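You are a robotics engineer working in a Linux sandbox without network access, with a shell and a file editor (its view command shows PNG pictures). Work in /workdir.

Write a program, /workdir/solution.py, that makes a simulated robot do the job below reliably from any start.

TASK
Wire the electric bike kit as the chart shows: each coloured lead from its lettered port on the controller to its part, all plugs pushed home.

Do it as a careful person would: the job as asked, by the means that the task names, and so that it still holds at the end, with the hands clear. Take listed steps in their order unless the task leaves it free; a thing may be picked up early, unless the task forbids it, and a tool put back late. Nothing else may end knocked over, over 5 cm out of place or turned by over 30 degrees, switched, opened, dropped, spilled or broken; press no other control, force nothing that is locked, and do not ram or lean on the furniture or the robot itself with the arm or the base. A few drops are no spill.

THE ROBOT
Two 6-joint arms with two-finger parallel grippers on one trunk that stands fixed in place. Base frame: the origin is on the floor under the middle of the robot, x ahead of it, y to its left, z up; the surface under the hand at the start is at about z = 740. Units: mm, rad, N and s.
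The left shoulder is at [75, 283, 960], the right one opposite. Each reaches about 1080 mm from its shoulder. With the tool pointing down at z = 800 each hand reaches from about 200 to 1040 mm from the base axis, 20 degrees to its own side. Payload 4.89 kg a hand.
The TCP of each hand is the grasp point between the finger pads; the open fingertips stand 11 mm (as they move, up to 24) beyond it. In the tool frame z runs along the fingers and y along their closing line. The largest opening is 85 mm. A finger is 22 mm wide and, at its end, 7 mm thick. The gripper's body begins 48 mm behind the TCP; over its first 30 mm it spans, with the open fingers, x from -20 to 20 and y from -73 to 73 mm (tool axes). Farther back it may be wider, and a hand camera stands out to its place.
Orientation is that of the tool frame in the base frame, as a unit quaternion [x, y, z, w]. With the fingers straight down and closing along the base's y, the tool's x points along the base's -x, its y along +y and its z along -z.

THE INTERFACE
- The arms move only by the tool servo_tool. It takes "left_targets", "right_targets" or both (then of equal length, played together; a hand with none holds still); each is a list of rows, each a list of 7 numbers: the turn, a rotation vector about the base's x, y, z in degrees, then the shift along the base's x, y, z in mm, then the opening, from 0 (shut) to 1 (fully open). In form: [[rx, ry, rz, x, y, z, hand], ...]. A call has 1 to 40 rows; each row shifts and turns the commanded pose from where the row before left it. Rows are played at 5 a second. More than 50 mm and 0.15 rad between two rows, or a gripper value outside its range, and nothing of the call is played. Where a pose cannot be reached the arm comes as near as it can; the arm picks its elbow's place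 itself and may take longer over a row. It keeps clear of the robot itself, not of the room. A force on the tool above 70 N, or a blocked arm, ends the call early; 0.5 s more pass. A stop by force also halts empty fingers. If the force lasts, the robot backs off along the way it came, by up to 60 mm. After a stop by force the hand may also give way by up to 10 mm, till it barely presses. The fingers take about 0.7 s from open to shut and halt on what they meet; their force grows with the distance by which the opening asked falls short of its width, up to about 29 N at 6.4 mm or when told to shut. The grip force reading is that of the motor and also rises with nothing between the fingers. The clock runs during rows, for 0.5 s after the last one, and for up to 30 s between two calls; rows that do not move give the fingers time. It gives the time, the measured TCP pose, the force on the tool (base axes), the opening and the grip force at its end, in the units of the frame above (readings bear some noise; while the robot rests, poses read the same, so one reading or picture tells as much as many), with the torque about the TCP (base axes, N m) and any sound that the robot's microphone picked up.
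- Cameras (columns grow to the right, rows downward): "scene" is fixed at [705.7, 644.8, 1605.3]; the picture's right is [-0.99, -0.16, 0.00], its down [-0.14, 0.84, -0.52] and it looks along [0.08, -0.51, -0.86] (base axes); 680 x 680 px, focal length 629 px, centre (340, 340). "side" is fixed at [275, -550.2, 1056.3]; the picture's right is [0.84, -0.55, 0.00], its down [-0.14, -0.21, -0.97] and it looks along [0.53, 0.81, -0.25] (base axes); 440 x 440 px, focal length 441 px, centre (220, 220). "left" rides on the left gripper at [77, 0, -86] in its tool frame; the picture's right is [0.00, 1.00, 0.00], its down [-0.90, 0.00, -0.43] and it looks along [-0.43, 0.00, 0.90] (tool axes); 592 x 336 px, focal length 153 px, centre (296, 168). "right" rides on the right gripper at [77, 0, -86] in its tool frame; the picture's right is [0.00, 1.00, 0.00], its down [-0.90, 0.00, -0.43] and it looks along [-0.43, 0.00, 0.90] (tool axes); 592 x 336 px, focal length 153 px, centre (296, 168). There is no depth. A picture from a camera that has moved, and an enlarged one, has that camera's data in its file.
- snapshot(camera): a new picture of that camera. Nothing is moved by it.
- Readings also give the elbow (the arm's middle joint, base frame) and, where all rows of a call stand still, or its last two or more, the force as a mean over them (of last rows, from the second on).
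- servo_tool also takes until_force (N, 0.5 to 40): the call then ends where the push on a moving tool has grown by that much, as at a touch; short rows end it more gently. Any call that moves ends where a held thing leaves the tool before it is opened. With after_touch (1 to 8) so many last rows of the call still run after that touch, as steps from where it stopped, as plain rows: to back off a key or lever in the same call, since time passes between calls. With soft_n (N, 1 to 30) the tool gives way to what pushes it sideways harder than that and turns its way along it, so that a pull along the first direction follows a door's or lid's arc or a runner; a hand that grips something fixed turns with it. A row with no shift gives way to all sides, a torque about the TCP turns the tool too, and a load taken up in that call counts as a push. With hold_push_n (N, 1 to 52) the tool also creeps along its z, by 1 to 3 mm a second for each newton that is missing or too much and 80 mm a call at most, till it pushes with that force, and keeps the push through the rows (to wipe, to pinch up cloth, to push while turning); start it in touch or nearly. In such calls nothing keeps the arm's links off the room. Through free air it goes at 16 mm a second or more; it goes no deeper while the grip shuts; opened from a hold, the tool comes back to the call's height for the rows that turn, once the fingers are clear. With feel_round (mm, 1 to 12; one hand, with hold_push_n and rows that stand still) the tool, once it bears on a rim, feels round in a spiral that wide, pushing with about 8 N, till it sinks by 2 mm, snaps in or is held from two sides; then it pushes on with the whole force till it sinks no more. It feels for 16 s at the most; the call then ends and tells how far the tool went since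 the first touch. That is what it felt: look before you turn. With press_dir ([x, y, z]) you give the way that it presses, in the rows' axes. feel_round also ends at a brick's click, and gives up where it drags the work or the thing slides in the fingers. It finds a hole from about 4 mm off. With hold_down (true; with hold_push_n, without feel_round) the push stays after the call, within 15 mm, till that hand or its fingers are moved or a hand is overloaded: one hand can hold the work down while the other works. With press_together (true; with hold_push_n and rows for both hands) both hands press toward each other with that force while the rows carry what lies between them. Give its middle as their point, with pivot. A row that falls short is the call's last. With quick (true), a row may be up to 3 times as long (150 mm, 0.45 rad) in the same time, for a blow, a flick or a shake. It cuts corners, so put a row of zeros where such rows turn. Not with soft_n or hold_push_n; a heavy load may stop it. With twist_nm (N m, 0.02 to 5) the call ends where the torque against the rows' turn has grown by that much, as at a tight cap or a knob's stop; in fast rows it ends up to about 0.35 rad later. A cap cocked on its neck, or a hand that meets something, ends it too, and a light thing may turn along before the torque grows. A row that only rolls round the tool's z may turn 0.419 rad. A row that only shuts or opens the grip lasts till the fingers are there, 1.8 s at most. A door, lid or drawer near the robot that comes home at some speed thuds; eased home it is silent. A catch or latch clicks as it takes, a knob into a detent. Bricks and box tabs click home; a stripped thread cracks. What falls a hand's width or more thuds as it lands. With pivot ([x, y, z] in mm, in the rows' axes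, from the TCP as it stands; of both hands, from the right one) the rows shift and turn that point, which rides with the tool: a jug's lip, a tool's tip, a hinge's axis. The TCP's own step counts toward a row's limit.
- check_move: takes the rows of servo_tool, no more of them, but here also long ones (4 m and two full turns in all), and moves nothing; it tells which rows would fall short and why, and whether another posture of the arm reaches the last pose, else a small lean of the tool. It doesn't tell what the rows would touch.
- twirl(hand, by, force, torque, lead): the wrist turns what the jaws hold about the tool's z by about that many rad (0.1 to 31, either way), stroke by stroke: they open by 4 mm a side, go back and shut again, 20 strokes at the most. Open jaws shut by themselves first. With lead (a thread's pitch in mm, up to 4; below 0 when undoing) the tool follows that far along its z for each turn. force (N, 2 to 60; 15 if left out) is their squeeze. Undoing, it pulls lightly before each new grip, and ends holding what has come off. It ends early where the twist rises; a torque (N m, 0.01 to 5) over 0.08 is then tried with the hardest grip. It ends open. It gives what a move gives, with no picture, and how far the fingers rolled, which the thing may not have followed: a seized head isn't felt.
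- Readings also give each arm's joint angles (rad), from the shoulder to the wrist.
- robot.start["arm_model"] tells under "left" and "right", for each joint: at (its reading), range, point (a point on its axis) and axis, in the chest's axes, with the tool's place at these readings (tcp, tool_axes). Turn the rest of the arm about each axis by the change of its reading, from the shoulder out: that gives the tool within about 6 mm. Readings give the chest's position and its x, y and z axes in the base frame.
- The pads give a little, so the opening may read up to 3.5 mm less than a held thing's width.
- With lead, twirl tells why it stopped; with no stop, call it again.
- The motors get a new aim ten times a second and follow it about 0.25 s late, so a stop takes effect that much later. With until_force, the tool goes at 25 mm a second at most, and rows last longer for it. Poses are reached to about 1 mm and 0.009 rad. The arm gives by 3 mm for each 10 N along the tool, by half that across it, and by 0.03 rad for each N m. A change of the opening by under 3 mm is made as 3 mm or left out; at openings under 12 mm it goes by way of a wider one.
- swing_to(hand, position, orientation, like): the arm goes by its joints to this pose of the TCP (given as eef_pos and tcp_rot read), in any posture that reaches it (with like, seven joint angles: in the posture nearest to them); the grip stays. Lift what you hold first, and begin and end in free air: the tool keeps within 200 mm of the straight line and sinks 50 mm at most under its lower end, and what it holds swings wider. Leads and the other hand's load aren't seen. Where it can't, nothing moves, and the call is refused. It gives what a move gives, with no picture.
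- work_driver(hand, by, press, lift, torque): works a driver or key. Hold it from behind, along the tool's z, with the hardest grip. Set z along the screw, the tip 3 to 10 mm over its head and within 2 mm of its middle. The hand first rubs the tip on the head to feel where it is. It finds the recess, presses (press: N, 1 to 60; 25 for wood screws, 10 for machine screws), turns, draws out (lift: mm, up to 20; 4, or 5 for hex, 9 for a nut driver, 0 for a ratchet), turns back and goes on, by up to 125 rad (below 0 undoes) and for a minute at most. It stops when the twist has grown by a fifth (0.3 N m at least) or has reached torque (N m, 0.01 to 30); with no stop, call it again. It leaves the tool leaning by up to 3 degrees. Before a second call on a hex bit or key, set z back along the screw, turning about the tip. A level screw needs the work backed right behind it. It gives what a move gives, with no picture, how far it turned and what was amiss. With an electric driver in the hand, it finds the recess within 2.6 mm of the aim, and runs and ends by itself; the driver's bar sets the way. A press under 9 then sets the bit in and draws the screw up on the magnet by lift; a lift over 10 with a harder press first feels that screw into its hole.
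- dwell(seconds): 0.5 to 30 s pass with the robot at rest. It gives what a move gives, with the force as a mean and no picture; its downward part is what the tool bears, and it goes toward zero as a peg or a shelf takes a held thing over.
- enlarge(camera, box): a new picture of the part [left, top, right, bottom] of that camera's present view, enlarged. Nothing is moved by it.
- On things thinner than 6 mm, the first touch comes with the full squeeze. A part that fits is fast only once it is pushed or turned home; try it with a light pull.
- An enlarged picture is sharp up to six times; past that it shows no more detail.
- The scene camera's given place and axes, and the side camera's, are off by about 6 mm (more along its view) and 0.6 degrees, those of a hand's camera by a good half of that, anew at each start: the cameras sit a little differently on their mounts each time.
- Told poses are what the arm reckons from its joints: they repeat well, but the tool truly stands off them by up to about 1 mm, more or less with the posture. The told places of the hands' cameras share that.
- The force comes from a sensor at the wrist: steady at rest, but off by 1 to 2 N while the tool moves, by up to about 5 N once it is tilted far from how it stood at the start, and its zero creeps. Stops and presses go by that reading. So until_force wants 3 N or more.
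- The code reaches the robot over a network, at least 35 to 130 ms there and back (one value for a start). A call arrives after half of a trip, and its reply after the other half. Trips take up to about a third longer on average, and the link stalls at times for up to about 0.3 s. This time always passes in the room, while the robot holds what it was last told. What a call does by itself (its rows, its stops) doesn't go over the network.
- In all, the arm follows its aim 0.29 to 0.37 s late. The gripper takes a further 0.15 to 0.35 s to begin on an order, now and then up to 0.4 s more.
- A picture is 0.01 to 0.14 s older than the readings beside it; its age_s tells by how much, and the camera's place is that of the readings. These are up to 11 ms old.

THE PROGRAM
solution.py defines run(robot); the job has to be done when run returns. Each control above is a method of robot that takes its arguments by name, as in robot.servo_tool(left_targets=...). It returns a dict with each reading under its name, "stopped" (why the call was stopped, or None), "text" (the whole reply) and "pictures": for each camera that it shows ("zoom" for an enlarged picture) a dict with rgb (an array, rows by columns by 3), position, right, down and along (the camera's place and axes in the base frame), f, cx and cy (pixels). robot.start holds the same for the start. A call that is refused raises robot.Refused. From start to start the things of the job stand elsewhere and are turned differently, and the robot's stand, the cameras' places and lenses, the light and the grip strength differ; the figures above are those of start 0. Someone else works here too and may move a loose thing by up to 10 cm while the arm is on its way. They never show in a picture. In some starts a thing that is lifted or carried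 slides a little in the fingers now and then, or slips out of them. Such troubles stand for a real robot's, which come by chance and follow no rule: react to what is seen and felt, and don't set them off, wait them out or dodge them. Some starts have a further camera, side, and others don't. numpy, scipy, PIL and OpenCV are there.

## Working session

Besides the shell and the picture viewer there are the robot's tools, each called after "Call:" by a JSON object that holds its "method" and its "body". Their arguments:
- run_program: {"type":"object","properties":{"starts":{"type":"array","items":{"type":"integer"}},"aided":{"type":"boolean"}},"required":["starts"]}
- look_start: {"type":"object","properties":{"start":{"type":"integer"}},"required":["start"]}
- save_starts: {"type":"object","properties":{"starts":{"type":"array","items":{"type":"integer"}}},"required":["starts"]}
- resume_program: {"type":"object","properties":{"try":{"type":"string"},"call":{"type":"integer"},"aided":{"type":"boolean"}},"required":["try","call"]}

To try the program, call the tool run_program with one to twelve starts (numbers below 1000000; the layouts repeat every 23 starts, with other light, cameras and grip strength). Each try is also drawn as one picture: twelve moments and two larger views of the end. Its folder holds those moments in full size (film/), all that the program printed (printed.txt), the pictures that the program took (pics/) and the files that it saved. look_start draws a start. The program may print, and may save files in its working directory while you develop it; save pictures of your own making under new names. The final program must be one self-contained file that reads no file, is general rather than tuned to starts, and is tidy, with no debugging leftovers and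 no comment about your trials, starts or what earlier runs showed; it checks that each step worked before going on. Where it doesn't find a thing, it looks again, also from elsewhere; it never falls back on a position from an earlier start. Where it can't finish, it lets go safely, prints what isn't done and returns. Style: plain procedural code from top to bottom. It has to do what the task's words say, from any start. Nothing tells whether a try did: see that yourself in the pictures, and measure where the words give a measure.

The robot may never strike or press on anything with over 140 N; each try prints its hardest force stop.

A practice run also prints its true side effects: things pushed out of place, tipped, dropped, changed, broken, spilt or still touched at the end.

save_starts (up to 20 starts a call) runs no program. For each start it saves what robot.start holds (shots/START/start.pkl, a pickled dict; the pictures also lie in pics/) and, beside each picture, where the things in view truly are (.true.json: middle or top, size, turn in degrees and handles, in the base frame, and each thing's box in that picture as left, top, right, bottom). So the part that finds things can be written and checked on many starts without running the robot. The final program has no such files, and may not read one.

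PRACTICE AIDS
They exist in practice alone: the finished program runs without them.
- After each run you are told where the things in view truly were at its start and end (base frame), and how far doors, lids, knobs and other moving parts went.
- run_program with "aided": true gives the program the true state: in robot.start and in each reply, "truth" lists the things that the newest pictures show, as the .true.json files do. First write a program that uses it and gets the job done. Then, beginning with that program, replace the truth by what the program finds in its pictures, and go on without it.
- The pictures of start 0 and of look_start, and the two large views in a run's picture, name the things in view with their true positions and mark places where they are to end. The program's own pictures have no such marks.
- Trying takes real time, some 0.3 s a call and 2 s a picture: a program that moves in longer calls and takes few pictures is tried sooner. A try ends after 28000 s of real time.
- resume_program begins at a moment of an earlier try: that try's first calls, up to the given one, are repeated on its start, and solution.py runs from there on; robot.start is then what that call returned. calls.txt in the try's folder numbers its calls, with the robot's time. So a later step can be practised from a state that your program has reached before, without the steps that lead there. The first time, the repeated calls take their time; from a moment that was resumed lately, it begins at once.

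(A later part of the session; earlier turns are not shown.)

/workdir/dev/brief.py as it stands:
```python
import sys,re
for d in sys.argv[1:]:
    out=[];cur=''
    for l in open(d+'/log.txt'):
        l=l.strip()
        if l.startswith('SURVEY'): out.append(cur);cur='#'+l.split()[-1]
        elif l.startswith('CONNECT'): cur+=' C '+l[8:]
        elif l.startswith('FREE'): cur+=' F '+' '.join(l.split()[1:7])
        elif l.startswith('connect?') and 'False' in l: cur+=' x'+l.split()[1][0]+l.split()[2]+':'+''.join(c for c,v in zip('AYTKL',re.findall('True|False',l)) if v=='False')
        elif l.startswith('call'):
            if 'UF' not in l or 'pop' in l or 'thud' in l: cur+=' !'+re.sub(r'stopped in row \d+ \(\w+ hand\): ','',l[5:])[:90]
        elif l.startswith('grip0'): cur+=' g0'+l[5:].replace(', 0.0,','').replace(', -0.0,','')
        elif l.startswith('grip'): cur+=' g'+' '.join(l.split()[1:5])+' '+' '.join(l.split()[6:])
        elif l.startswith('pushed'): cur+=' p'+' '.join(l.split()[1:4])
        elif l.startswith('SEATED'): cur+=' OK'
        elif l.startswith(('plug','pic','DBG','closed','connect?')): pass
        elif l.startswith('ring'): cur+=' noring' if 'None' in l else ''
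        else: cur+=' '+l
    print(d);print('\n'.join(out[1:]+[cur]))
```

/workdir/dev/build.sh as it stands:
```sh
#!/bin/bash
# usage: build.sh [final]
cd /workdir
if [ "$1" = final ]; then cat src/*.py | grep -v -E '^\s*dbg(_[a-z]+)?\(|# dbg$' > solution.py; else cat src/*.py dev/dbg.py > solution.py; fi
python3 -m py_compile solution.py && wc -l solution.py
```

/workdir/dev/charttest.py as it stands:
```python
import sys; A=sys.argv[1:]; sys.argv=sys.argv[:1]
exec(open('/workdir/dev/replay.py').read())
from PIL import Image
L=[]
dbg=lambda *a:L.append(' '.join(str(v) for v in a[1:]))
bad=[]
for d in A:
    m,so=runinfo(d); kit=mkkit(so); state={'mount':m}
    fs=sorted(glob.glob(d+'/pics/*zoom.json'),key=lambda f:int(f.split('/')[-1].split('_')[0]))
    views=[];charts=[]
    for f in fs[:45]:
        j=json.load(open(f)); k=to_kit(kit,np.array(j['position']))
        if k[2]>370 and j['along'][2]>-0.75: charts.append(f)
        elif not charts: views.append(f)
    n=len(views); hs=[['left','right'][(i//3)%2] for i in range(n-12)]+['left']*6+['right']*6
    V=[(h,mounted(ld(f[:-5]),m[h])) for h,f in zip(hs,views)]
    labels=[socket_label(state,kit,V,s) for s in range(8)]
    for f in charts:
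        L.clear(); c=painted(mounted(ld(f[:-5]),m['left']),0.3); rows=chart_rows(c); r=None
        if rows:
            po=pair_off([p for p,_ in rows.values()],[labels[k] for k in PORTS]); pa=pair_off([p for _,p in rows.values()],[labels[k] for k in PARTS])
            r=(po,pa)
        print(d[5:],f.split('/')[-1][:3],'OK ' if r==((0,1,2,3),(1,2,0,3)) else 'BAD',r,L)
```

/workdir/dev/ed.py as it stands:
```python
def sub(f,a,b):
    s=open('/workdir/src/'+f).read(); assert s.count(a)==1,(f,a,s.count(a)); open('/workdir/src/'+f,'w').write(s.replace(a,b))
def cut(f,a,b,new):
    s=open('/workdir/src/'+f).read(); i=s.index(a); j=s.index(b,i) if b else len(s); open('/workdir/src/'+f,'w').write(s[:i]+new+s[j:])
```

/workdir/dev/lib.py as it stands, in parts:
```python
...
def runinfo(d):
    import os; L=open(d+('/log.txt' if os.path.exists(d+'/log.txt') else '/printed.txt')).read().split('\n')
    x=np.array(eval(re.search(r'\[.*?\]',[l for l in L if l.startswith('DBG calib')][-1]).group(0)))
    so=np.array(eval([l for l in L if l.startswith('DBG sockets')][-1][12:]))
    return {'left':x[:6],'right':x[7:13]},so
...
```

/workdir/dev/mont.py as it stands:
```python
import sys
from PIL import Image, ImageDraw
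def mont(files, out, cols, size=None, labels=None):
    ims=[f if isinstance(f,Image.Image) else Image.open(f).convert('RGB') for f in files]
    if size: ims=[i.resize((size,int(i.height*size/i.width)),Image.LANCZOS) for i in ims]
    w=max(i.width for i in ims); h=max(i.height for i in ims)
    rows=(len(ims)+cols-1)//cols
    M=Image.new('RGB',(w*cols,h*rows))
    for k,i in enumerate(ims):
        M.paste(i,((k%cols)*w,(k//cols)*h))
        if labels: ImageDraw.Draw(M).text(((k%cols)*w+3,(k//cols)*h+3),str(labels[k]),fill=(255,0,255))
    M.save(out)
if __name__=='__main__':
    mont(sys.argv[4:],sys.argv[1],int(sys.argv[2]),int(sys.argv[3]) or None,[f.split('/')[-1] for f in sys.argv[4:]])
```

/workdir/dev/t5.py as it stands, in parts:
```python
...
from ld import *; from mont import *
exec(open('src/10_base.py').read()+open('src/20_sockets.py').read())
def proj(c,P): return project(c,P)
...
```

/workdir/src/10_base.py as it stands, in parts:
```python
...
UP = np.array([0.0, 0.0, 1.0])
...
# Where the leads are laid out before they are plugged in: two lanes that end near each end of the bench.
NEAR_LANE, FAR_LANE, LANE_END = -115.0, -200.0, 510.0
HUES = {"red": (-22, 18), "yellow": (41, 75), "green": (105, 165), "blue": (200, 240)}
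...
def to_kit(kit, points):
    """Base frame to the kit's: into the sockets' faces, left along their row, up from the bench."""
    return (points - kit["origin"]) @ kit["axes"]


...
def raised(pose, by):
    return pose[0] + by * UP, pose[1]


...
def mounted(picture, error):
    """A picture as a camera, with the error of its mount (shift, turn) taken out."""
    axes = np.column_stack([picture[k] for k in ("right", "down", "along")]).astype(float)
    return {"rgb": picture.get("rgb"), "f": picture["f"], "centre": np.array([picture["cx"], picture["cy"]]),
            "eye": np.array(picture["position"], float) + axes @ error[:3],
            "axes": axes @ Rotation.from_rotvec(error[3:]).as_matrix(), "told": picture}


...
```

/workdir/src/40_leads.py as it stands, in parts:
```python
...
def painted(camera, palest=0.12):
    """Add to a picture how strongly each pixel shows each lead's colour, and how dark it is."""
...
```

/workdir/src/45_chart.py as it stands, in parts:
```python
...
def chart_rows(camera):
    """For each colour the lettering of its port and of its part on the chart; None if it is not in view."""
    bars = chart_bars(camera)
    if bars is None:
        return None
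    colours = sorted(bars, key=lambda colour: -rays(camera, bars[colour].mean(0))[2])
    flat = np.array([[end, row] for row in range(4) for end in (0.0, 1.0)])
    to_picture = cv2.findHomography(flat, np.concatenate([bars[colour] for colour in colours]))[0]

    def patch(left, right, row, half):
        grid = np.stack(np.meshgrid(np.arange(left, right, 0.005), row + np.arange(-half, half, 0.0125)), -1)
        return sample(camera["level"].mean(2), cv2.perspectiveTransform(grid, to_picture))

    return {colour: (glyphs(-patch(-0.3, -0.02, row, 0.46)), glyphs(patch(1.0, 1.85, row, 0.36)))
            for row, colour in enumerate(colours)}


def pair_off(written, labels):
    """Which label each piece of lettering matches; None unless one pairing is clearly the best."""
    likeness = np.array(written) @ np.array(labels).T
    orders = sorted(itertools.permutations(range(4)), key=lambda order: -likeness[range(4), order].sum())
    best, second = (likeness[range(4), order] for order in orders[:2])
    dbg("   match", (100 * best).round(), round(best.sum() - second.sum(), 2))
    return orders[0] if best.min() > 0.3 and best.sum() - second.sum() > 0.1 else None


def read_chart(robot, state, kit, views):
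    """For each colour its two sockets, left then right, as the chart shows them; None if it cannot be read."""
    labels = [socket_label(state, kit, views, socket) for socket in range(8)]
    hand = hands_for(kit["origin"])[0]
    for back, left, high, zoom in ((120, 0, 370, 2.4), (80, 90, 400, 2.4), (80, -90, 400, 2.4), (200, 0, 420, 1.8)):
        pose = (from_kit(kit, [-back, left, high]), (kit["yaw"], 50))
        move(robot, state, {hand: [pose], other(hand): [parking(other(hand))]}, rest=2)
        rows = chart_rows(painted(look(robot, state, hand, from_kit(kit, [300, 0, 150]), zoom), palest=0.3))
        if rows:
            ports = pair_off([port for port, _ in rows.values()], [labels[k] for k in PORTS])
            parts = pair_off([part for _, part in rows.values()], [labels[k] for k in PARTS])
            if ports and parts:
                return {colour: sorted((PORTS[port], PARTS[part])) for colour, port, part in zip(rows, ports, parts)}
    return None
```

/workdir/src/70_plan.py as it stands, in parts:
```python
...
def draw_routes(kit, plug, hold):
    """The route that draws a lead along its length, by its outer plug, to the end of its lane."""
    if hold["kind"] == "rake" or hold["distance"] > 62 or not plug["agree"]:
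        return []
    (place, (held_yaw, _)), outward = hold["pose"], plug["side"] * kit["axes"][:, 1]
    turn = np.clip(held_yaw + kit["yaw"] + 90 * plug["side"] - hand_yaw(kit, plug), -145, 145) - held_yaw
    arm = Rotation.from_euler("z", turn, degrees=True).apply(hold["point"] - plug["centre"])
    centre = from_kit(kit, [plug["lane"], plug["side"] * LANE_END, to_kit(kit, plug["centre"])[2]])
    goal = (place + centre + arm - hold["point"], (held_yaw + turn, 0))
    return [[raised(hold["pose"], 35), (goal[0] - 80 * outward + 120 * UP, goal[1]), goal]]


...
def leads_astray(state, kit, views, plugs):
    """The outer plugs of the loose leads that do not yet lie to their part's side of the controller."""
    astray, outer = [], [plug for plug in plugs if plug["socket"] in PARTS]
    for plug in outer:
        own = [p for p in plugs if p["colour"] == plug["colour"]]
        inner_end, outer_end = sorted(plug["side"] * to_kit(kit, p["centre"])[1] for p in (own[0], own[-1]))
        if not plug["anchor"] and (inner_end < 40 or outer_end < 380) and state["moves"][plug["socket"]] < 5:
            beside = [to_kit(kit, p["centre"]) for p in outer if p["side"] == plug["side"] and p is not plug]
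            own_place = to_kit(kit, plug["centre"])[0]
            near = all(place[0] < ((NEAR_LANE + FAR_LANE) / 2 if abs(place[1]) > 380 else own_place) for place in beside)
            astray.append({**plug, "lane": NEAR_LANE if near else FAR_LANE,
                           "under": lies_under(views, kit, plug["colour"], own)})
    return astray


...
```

```bash
cd /workdir && cat > /tmp/t1.py <<'E'
import sys; sys.argv=sys.argv[:1]
exec(open('/workdir/dev/replay.py').read())
from PIL import Image
rows=[]
g0=glyphs
for s,n in ((4,42),(9,42),(1,42),(1,47),(7,47)):
    d=f'/workdir/runs/016_start{s}'; m,so=runinfo(d)
    c=painted(mounted(ld(d+f'/pics/{n:03d}_zoom'),m['left']),0.3)
    P=[]
    def glyphs(p):
        P.append(p); return g0(p)
    chart_rows(c)
    o=np.zeros((336,592,3),np.uint8)
    for k,p in enumerate(P):
        q=((p-p.min())/np.ptp(p)*255).astype(np.uint8); y=k//2*80; x=k%2*100
        o[y:y+q.shape[0],x:x+q.shape[1]]=q[...,None]
    rows.append(np.hstack([c['rgb'],o[:,:300]]))
rows.append(0*rows[0])
Image.fromarray(np.hstack([np.vstack(rows[:3]),np.vstack(rows[3:])])).save('v/a.png')
E
python3 /tmp/t1.py;  python3 dev/brief.py runs/016_start{0,4,11,14} | sed -E 's/ g0 .* (p\[)/ \1/; s/ x[a-z][0-9]:[A-Z]+//g' | cut -c1-200
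```

```text
runs/016_start0
#1 astray ['g200', 'y200', 'ru115', 'bu115'] F left green 1 draw 0 1 relocate -0.0 width 12.0
#2 astray ['y200', 'ru115', 'bu115'] F right yellow 6 draw 0 1 relocate -0.1 width 12.8
#3 astray ['ru115', 'bu115'] F left red 0 draw 0 1 relocate -0.0 width 12.0
#4 astray ['bu115'] nodraw blue 7 F right blue 7 rake 0 62 rake -0.22
#5 astray ['bu115'] F right blue 7 draw 0 1 relocate -0.3 width 12.8
#6 astray ['ru115'] F left red 0 draw 0 1 relocate -0.0 width 12.0
#7 astray ['b115'] F right blue 7 draw 0 1 relocate -0.3 width 12.0
#8 astray ['ru115'] F left red 0 draw 0 1 relocate 0.1 width 12.0
#9 astray ['b115'] F right blue 7 draw 41 42 relocate -0.0 width 3.2
#10 astray ['ru115'] F left red 0 draw 0 1 relocate 0.1 width 12.0
#11 C left green 2 short 0.64 p[12.2, -0.3, 0.6] OK
#14 C left blue 5 short 0.54 p[14.4, -0.2, -0.6] OK
#17 C left yellow 3 short 0.34 p[14.5, -0.5, -0.7] OK
#20 F left red 4 lift 45 45 relocate 0.2 width 3.2
#21 astray ['r115'] F left red 0 draw 0 1 relocate 0.1 width 12.0
#22 C left red 4 short -0.16 p[14.6, -0.7, 0.5] OK
#25 C left green 1 short 0.34 p[13.2, -0.7, 1.1] OK
#28 C right yellow 6 short -0.06 p[14.2, 0.0, 0.5] OK
#31 C left red 0 short 0.24 p[11.7, 0.2, 0.9] OK
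#34 C right blue 7 short -0.16 p[13.0, -0.3, 0.3] OK
#37 gap 1 0.47 1.0 gap 2 0.47 1.0 gap 3 0.4 1.0 gap 6 0.57 1.0 gap 0 0.68 1.0 gap 4 0.09 1.0 gap 5 0.37 1.0 gap 7 0.64 1.0
runs/016_start4
#1 astray ['g200', 'y200', 'r115', 'b115'] nodraw green 1 F right yellow 6 draw 0 76 relocate 2.97 width 12.7
#2 astray ['g200', 'r115', 'bu115'] nodraw green 1 nodraw red 0 F left green 1 rake 0 52 rake -0.31
#3 astray ['g200', 'r115', 'bu115'] F left green 1 draw 0 1 relocate -0.13 width 12.7
#4 astray ['r115', 'bu115'] nodraw red 0 F left red 0 rake 130 182 rake -0.21
#5 astray ['r115', 'bu115'] F left red 0 draw 40 40 relocate 0.37 width 3.2
#6 astray ['bu115'] nodraw blue 7 F right blue 7 lift 210 211 relocate -0.33 width 3.6
#7 astray ['b115'] F right blue 7 draw 61 61 relocate -0.03 width 3.6
#8 astray ['g200'] F left green 1 draw 0 1 relocate -0.33 width 12.0
#9 astray ['b115'] F right blue 7 draw 0 1 relocate -0.53 width 12.0
#10 C left red 4 short -0.08 p[15.1, -0.1, 0.1] OK
#13 C left blue 5 short 0.12 p[13.6, -0.3, 0.3] OK
#16 C left yellow 3 short -0.08 p[14.5, 0.4, -0.1] OK
#19 F left green 2 lift 0 76 relocate 3.47 width 12.0
#20 C left green 2 short -0.08 p[14.5, -0.6, 0.7] OK
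#23 C left green 1 short 0.02 p[14.5, 0.1, -0.6] OK
#26 C right yellow 6 short -0.38 p[14.9, -0.6, 0.1] OK
#29 C left red 0 short 0.02 p[15.0, 0.5, 0.9] OK
#32 C right blue 7 short -0.38 p[14.9, -1.3, 0.4] OK
#35 gap 1 0.23 1.0 gap 2 0.2 1.0 gap 3 0.19 1.0 gap 6 0.07 1.0 gap 0 0.81 1.0 gap 4 0.24 1.0 gap 5 0.7 1.0 gap 7 0.35 1.0
runs/016_start11
#1 astray ['g200', 'y200', 'ru115', 'b115'] F left green 1 draw 0 1 relocate -0.27 width 12.9
#2 astray ['y200', 'ru115', 'b115'] F right yellow 6 draw 0 1 relocate 0.03 width 12.9
#3 astray ['ru115', 'b115'] nodraw blue 7 F right blue 7 rake 0 52 rake -0.35
#4 astray ['ru115', 'b115'] F right blue 7 draw 0 1 relocate -0.27 width 11.8
#5 astray ['ru115'] nodraw red 0 F left red 0 rake 0 52 rake -0.55
#6 astray ['ru115'] F left red 0 draw 0 1 relocate -0.27 width 12.9
#7 astray ['b115'] F right blue 7 draw 0 1 relocate -0.07 width 11.8
#8 astray ['r115'] F left red 0 draw 0 1 relocate -0.27 width 11.8
#9 astray ['b115'] F right blue 7 draw 0 1 relocate -0.27 width 11.8
#10 C right blue 5 short -0.32 p[14.6, 0.0, 0.8] OK
#13 C left yellow 3 short -0.22 p[15.2, 0.6, -0.1] OK
#16 F left red 4 lift 40 41 relocate -0.37 width 3.0
#17 astray ['r115'] F left red 0 draw 0 1 relocate -0.27 width 11.8
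#18 F left green 2 lift 132 132 relocate 0.13 width 3.3
#19 C left green 2 short -0.32 p[14.5, -0.1, 0.6] OK
#22 F left red 4 lift 89 90 relocate -0.27 width 3.3
#23 F left red 4 lift 92 93 relocate -0.17 width 3.3
#24 astray ['r115'] F left red 0 draw 0 1 relocate -0.17 width 12.9
#25 C right red 4 short -0.02 p[15.9, 0.1, 0.0] OK
#28 C left green 1 short -0.12 p[13.3, -0.2, 0.6] OK
#31 C right yellow 6 short -0.12 p[15.9, 0.1, -0.4] OK
#34 C left red 0 short -0.22 p[14.2, -0.5, 0.9] OK
#37 C right blue 7 short 0.18 p[14.7, 0.2, -0.3] OK
#40 gap 1 0.55 1.0 gap 2 0.5 1.0 gap 3 0.16 1.0 gap 6 0.37 1.0 gap 0 0.69 1.0 gap 4 0.29 1.0 gap 5 0.33 1.0 gap 7 0.27 1.0
runs/016_start14
#1 astray ['g200', 'yu115', 'ru115', 'b200'] F left green 1 draw 40 41 relocate 1.1 width 2.7
#2 astray ['yu115', 'ru115', 'b200'] F right blue 7 draw 0 1 relocate -0.4 width 12.9
#3 astray ['yu115', 'ru115'] F right yellow 6 draw 0 1 relocate -0.5 width 12.9
#4 astray ['ru115'] nodraw red 0 F left red 0 rake 0 52 rake 0.72
#5 astray ['ru115'] F left red 0 draw 0 1 relocate 0.8 width 12.2
#6 astray ['yu115'] F right yellow 6 draw 0 1 relocate -0.4 width 12.9
#7 astray ['ru115'] F left red 0 draw 0 1 relocate 0.8 width 11.9
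#8 astray ['yu115'] F right yellow 6 draw 0 1 relocate -0.6 width 11.9
#9 astray ['ru115'] F left red 0 draw 40 41 relocate 1.1 width 2.7
#10 astray ['y115'] F right yellow 6 draw 0 1 relocate -0.4 width 11.9
#11 astray ['r115'] F left red 0 draw 0 1 relocate 0.7 width 12.2
#12 astray ['y115'] F right yellow 6 draw 0 1 relocate -0.5 width 11.9
#13 C right yellow 3 short -0.25 p[14.0, 0.1, 0.5] OK
#16 C right red 4 short -0.35 p[13.6, 0.3, 0.7] OK
#19 C right blue 5 short -0.25 p[16.4, 0.5, -0.2] OK
#22 F left green 2 lift 140 141 relocate 1.1 width 3.1
#23 C right green 2 short -0.25 p[15.3, -0.5, 0.0] OK
#26 C left green 1 short 0.75 p[14.1, 0.0, 0.5] OK
#29 C right yellow 6 short -0.35 p[14.9, -0.1, 0.1] OK
#32 C left red 0 short 0.85 p[13.7, -0.9, 0.2] OK
#35 C right blue 7 short -0.35 p[15.3, 0.1, 0.5] OK
#38 gap 1 0.14 1.0 gap 2 0.12 1.0 gap 3 0.45 1.0 gap 6 0.32 1.0 gap 0 0.39 1.0 gap 4 0.06 1.0 gap 5 0.11 1.0 gap 7 0.25 1.0
```

View /workdir/v/a.png

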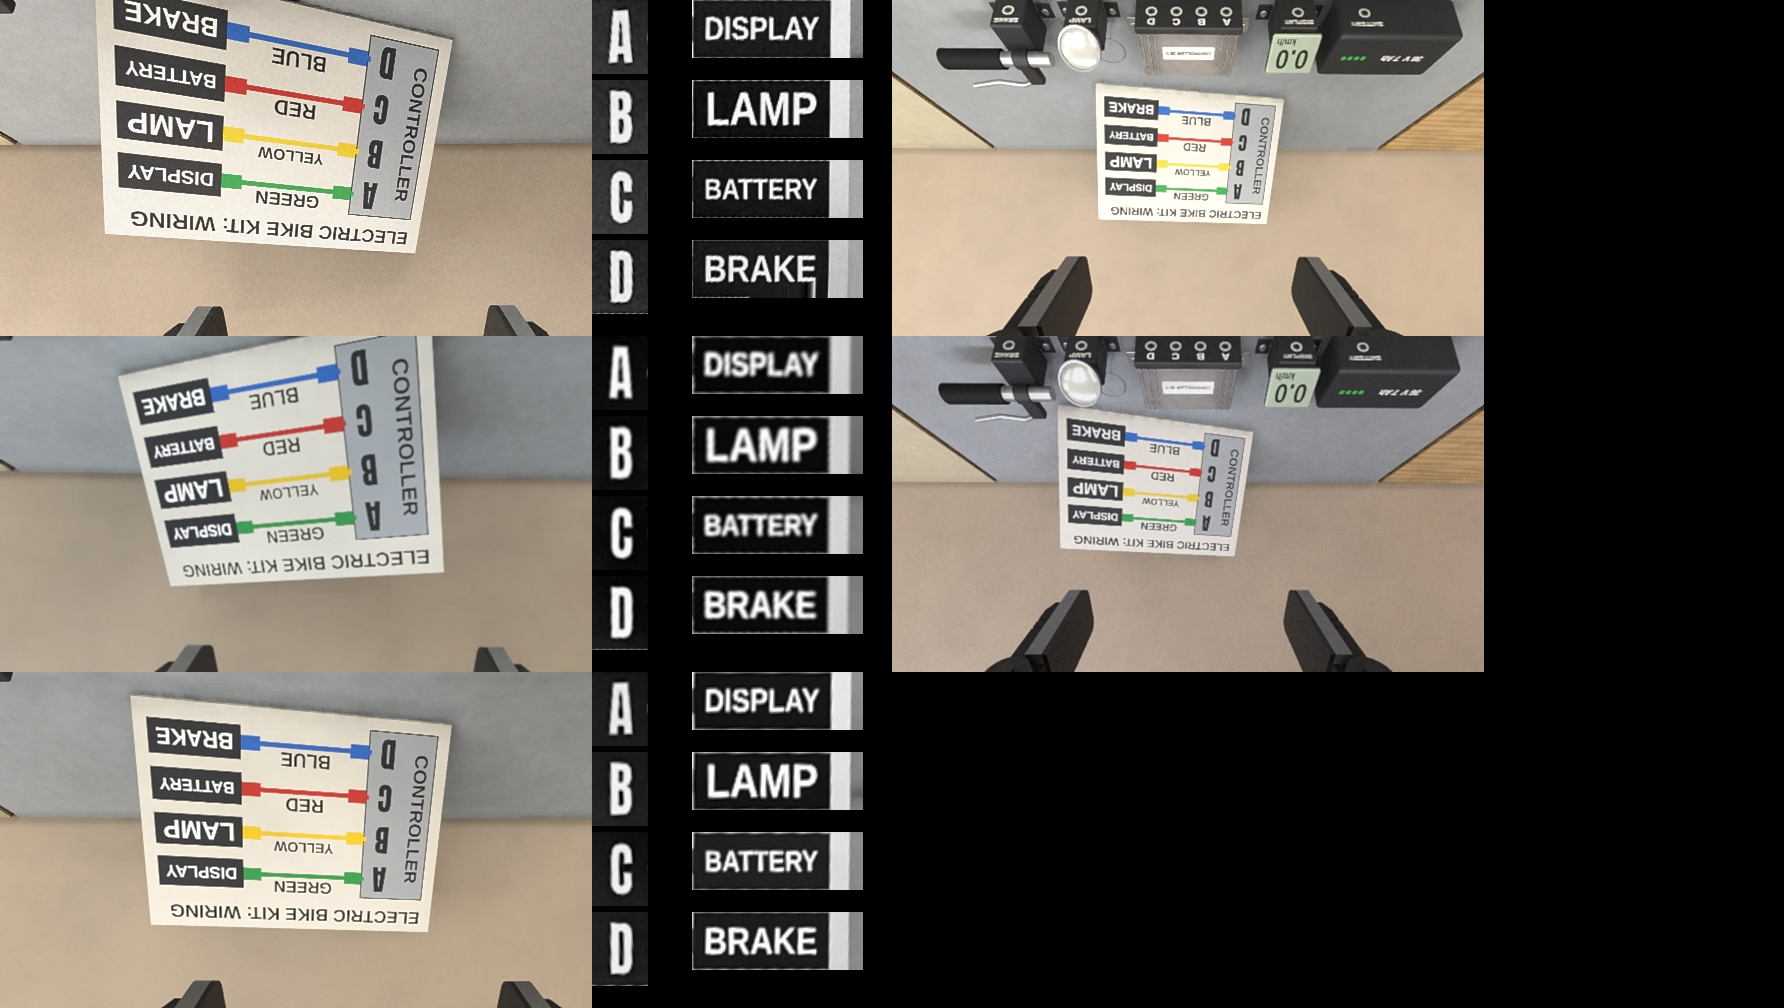

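```bash
cd /workdir && cat > /tmp/e.py <<'E'
exec(open('/workdir/dev/ed.py').read())
sub('45_chart.py','patch(1.0, 1.85, row, 0.36)','patch(1.0, 1.7, row, 0.36)')
sub('45_chart.py','((120, 0, 370, 2.4), (80, 90, 400, 2.4), (80, -90, 400, 2.4), (200, 0, 420, 1.8))','((120, 0, 370, 2.4), (80, 90, 400, 2.4), (80, -90, 400, 2.4), (160, 0, 400, 2.8))')
sub('45_chart.py','[300, 0, 150]','[300, 0, 125]')
sub('45_chart.py','best.min() > 0.3 and','np.sort(best)[1] > 0.45 and')
E
python3 /tmp/e.py; python3 dev/charttest.py runs/016_start* | grep -v "047 BAD" | cut -c1-20,52-; python3 dev/mont.py v/a.png 2 900 runs/016_start0/d0{02,03,04,05,06,07,08,09,10,11,17,20}_map.jpg
```

```text
016_start0 042 OK  (72. 74. 83. 67.] 0.27', '[97. 98. 98. 98.] 1.31']
016_start1 042 OK  (63. 76. 82. 69.] 0.28', '[97. 98. 96. 93.] 1.29']
016_start1 044 OK  (67. 76. 82. 67.] 0.28', '[98. 99. 98. 96.] 1.26']
016_start10 042 OK  [64. 74. 78. 66.] 0.26', '[96. 97. 97. 95.] 1.31']
016_start10 044 OK  [68. 70. 78. 65.] 0.28', '[95. 95. 97. 95.] 1.24']
016_start11 042 OK  [69. 77. 84. 68.] 0.27', '[98. 97. 97. 96.] 1.38']
016_start2 042 OK  (74. 79. 85. 63.] 0.29', '[98. 97. 97. 95.] 1.39']
016_start2 044 OK  (73. 77. 85. 74.] 0.31', '[98. 96. 98. 96.] 1.44']
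016_start22 042 OK  [69. 75. 83. 60.] 0.22', '[97. 98. 98. 95.] 1.38']
016_start3 042 OK  (66. 72. 75. 66.] 0.29', '[97. 97. 95. 93.] 1.27']
016_start3 044 OK  (64. 69. 77. 55.] 0.29', '[98. 96. 95. 91.] 1.24']
016_start4 042 OK  (68. 65. 77. 57.] 0.25', '[97. 97. 94. -5.] 0.76']
016_start4 044 OK  (68. 68. 75. 66.] 0.25', '[97. 98. 94. 96.] 1.3']
016_start5 042 OK  (65. 74. 79. 65.] 0.29', '[97. 99. 98. 95.] 1.34']
016_start7 042 OK  (70. 68. 83. 60.] 0.25', '[97. 98. 98. 93.] 1.28']
016_start7 044 OK  (68. 68. 84. 65.] 0.25', '[98. 97. 98. 90.] 1.28']
016_start9 042 OK  (69. 80. 79. 70.] 0.31', '[93. 97. 97. 93.] 1.28']
016_start9 044 OK  (68. 77. 82. 68.] 0.29', '[96. 97. 97. 94.] 1.29']
```

View /workdir/v/a.png

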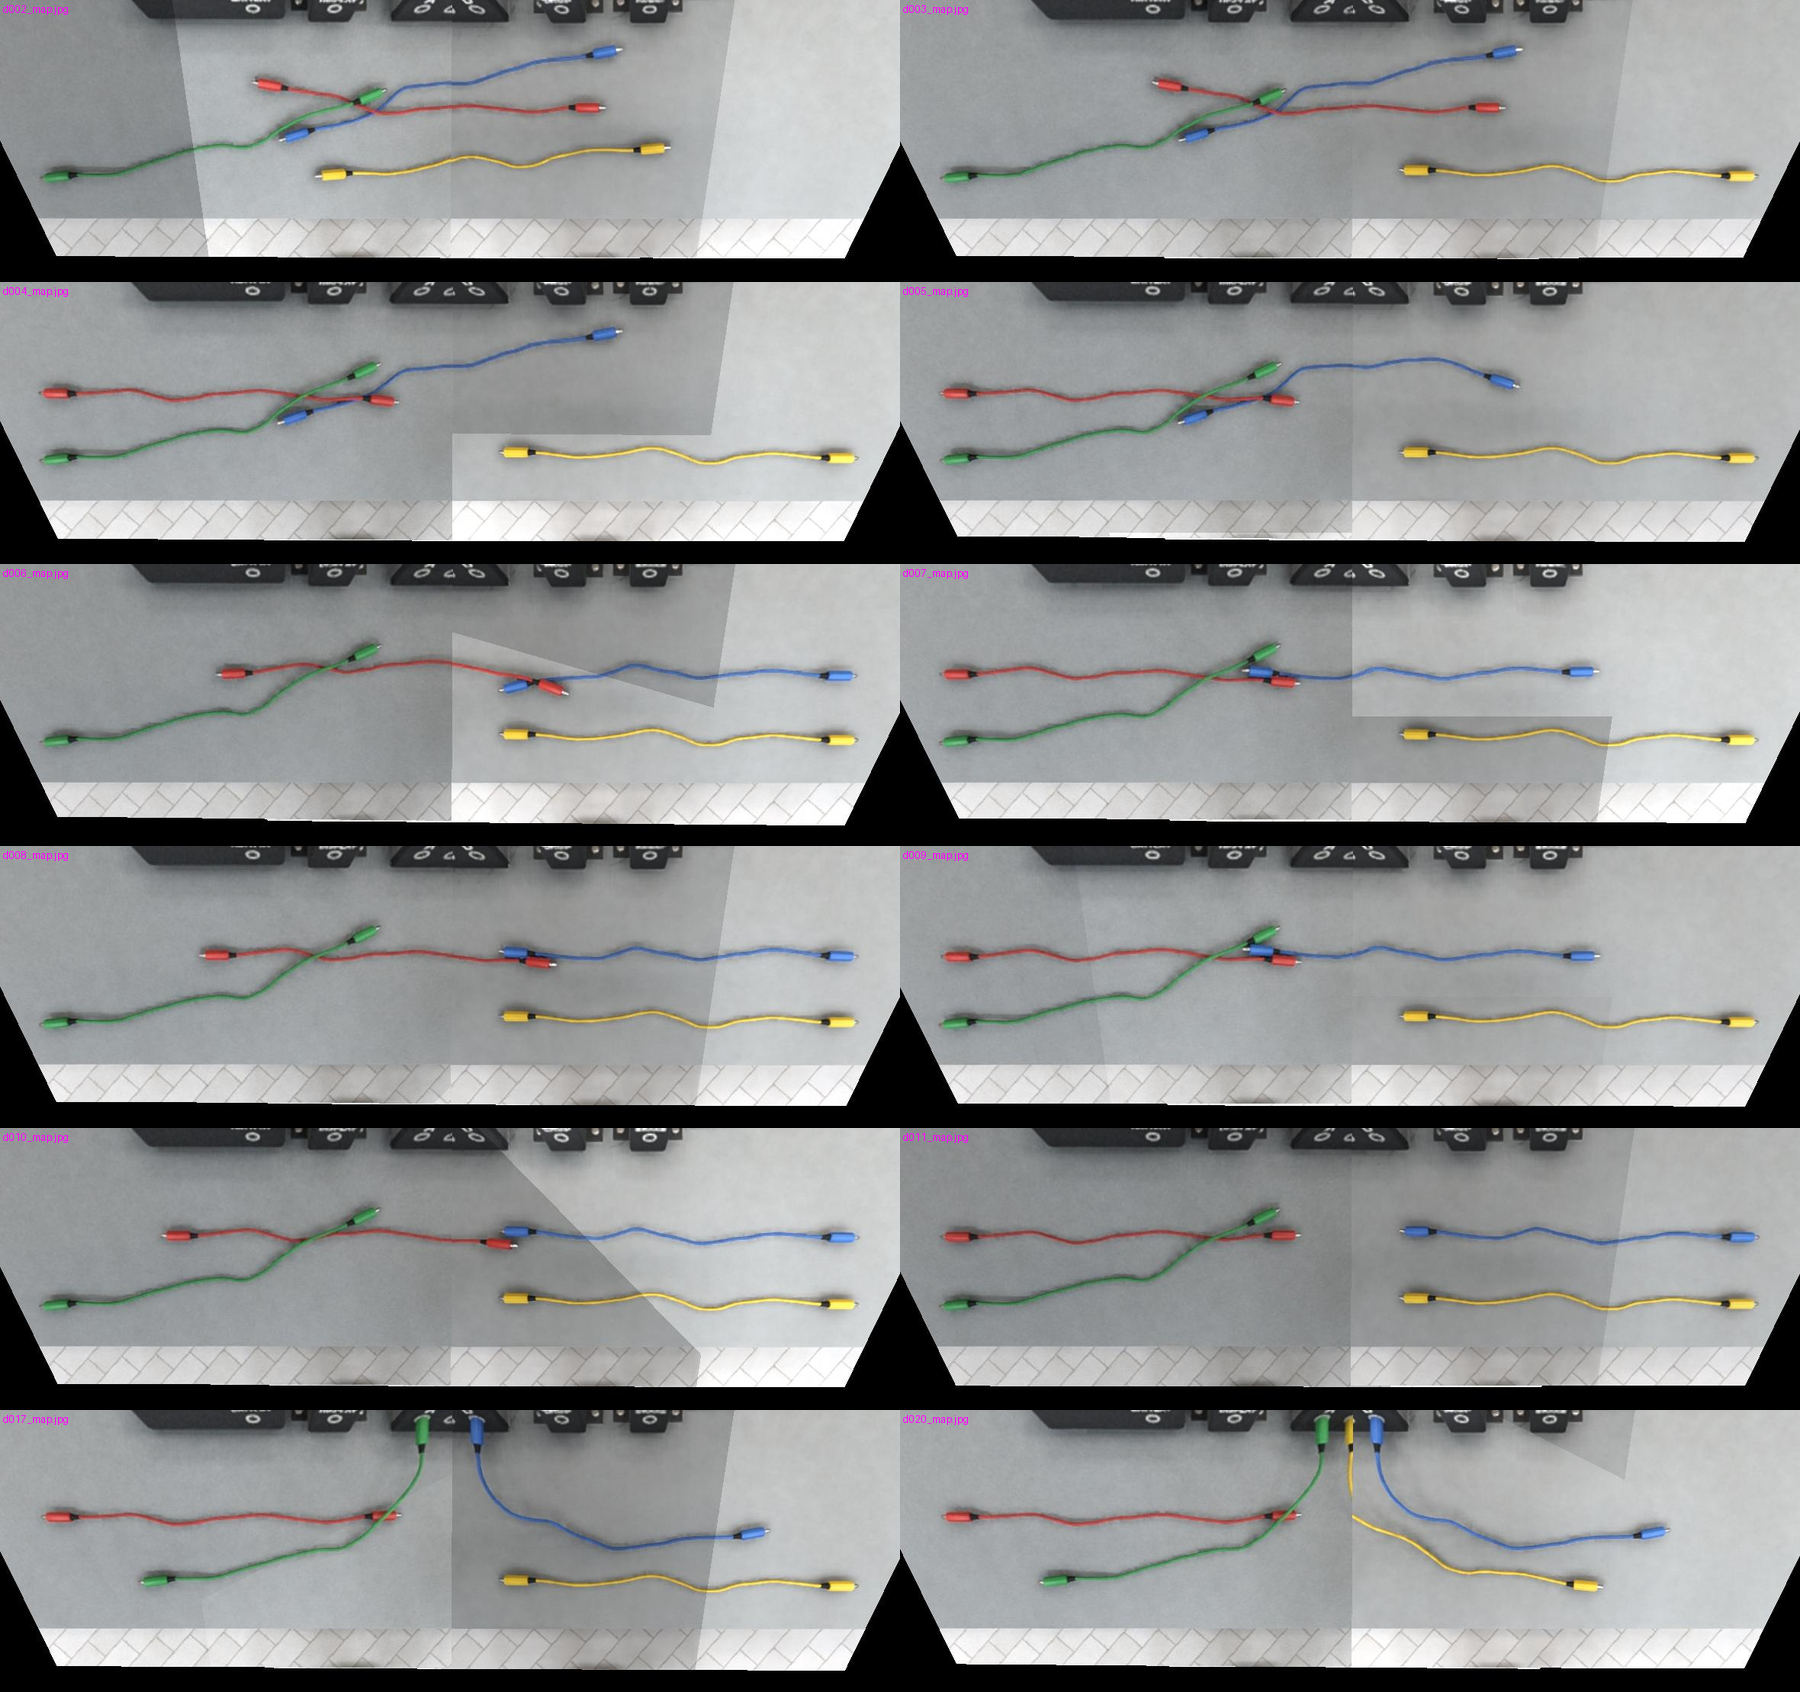

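```bash
cd /workdir && cat > /tmp/e.py <<'E'
exec(open('/workdir/dev/ed.py').read())
sub('10_base.py','NEAR_LANE, FAR_LANE, LANE_END = -115.0, -200.0, 510.0','NEAR_LANE, FAR_LANE, LANE_END, HANGING_LENGTH = -110.0, -195.0, 510.0, 415.0')
sub('70_plan.py','"""The route that draws a lead along its length, by its outer plug, to the end of its lane."""','"""The route that lifts a lead by its outer end till it hangs free, then lays it out along its lane."""')
sub('70_plan.py','''    return [[raised(hold["pose"], 35), (goal[0] - 80 * outward + 120 * UP, goal[1]), goal]]
''','''    hanging = goal[0] + (HANGING_LENGTH - hold["distance"]) * (UP - outward)
    return [[raised(hold["pose"], 35), (hanging, goal[1]), (goal[0] + 30 * UP - 15 * outward, goal[1]), goal]]
''')
sub('70_plan.py','''            beside = [to_kit(kit, p["centre"]) for p in outer if p["side"] == plug["side"] and p is not plug]
            own_place = to_kit(kit, plug["centre"])[0]
            near = all(place[0] < ((NEAR_LANE + FAR_LANE) / 2 if abs(place[1]) > 380 else own_place) for place in beside)
''','''            beside = [to_kit(kit, p["centre"])[0] for p in outer if p["side"] == plug["side"] and p is not plug]
            near = all(ahead < (NEAR_LANE + FAR_LANE) / 2 for ahead in beside)
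''')
E
python3 /tmp/e.py; dev/build.sh; python3 dev/replay.py runs/016_start0 0 | tail -3
```

```text
1210 solution.py
astray ['g195', 'y195', 'ru195', 'bu110']
FREE left green 1 draw 0 1 ([729.0, 426.8, 764.6] (-86.35 0)) ([651.0, 614.6, 764.6] (-89.92 0))
cpu 3.8980159759521484
```

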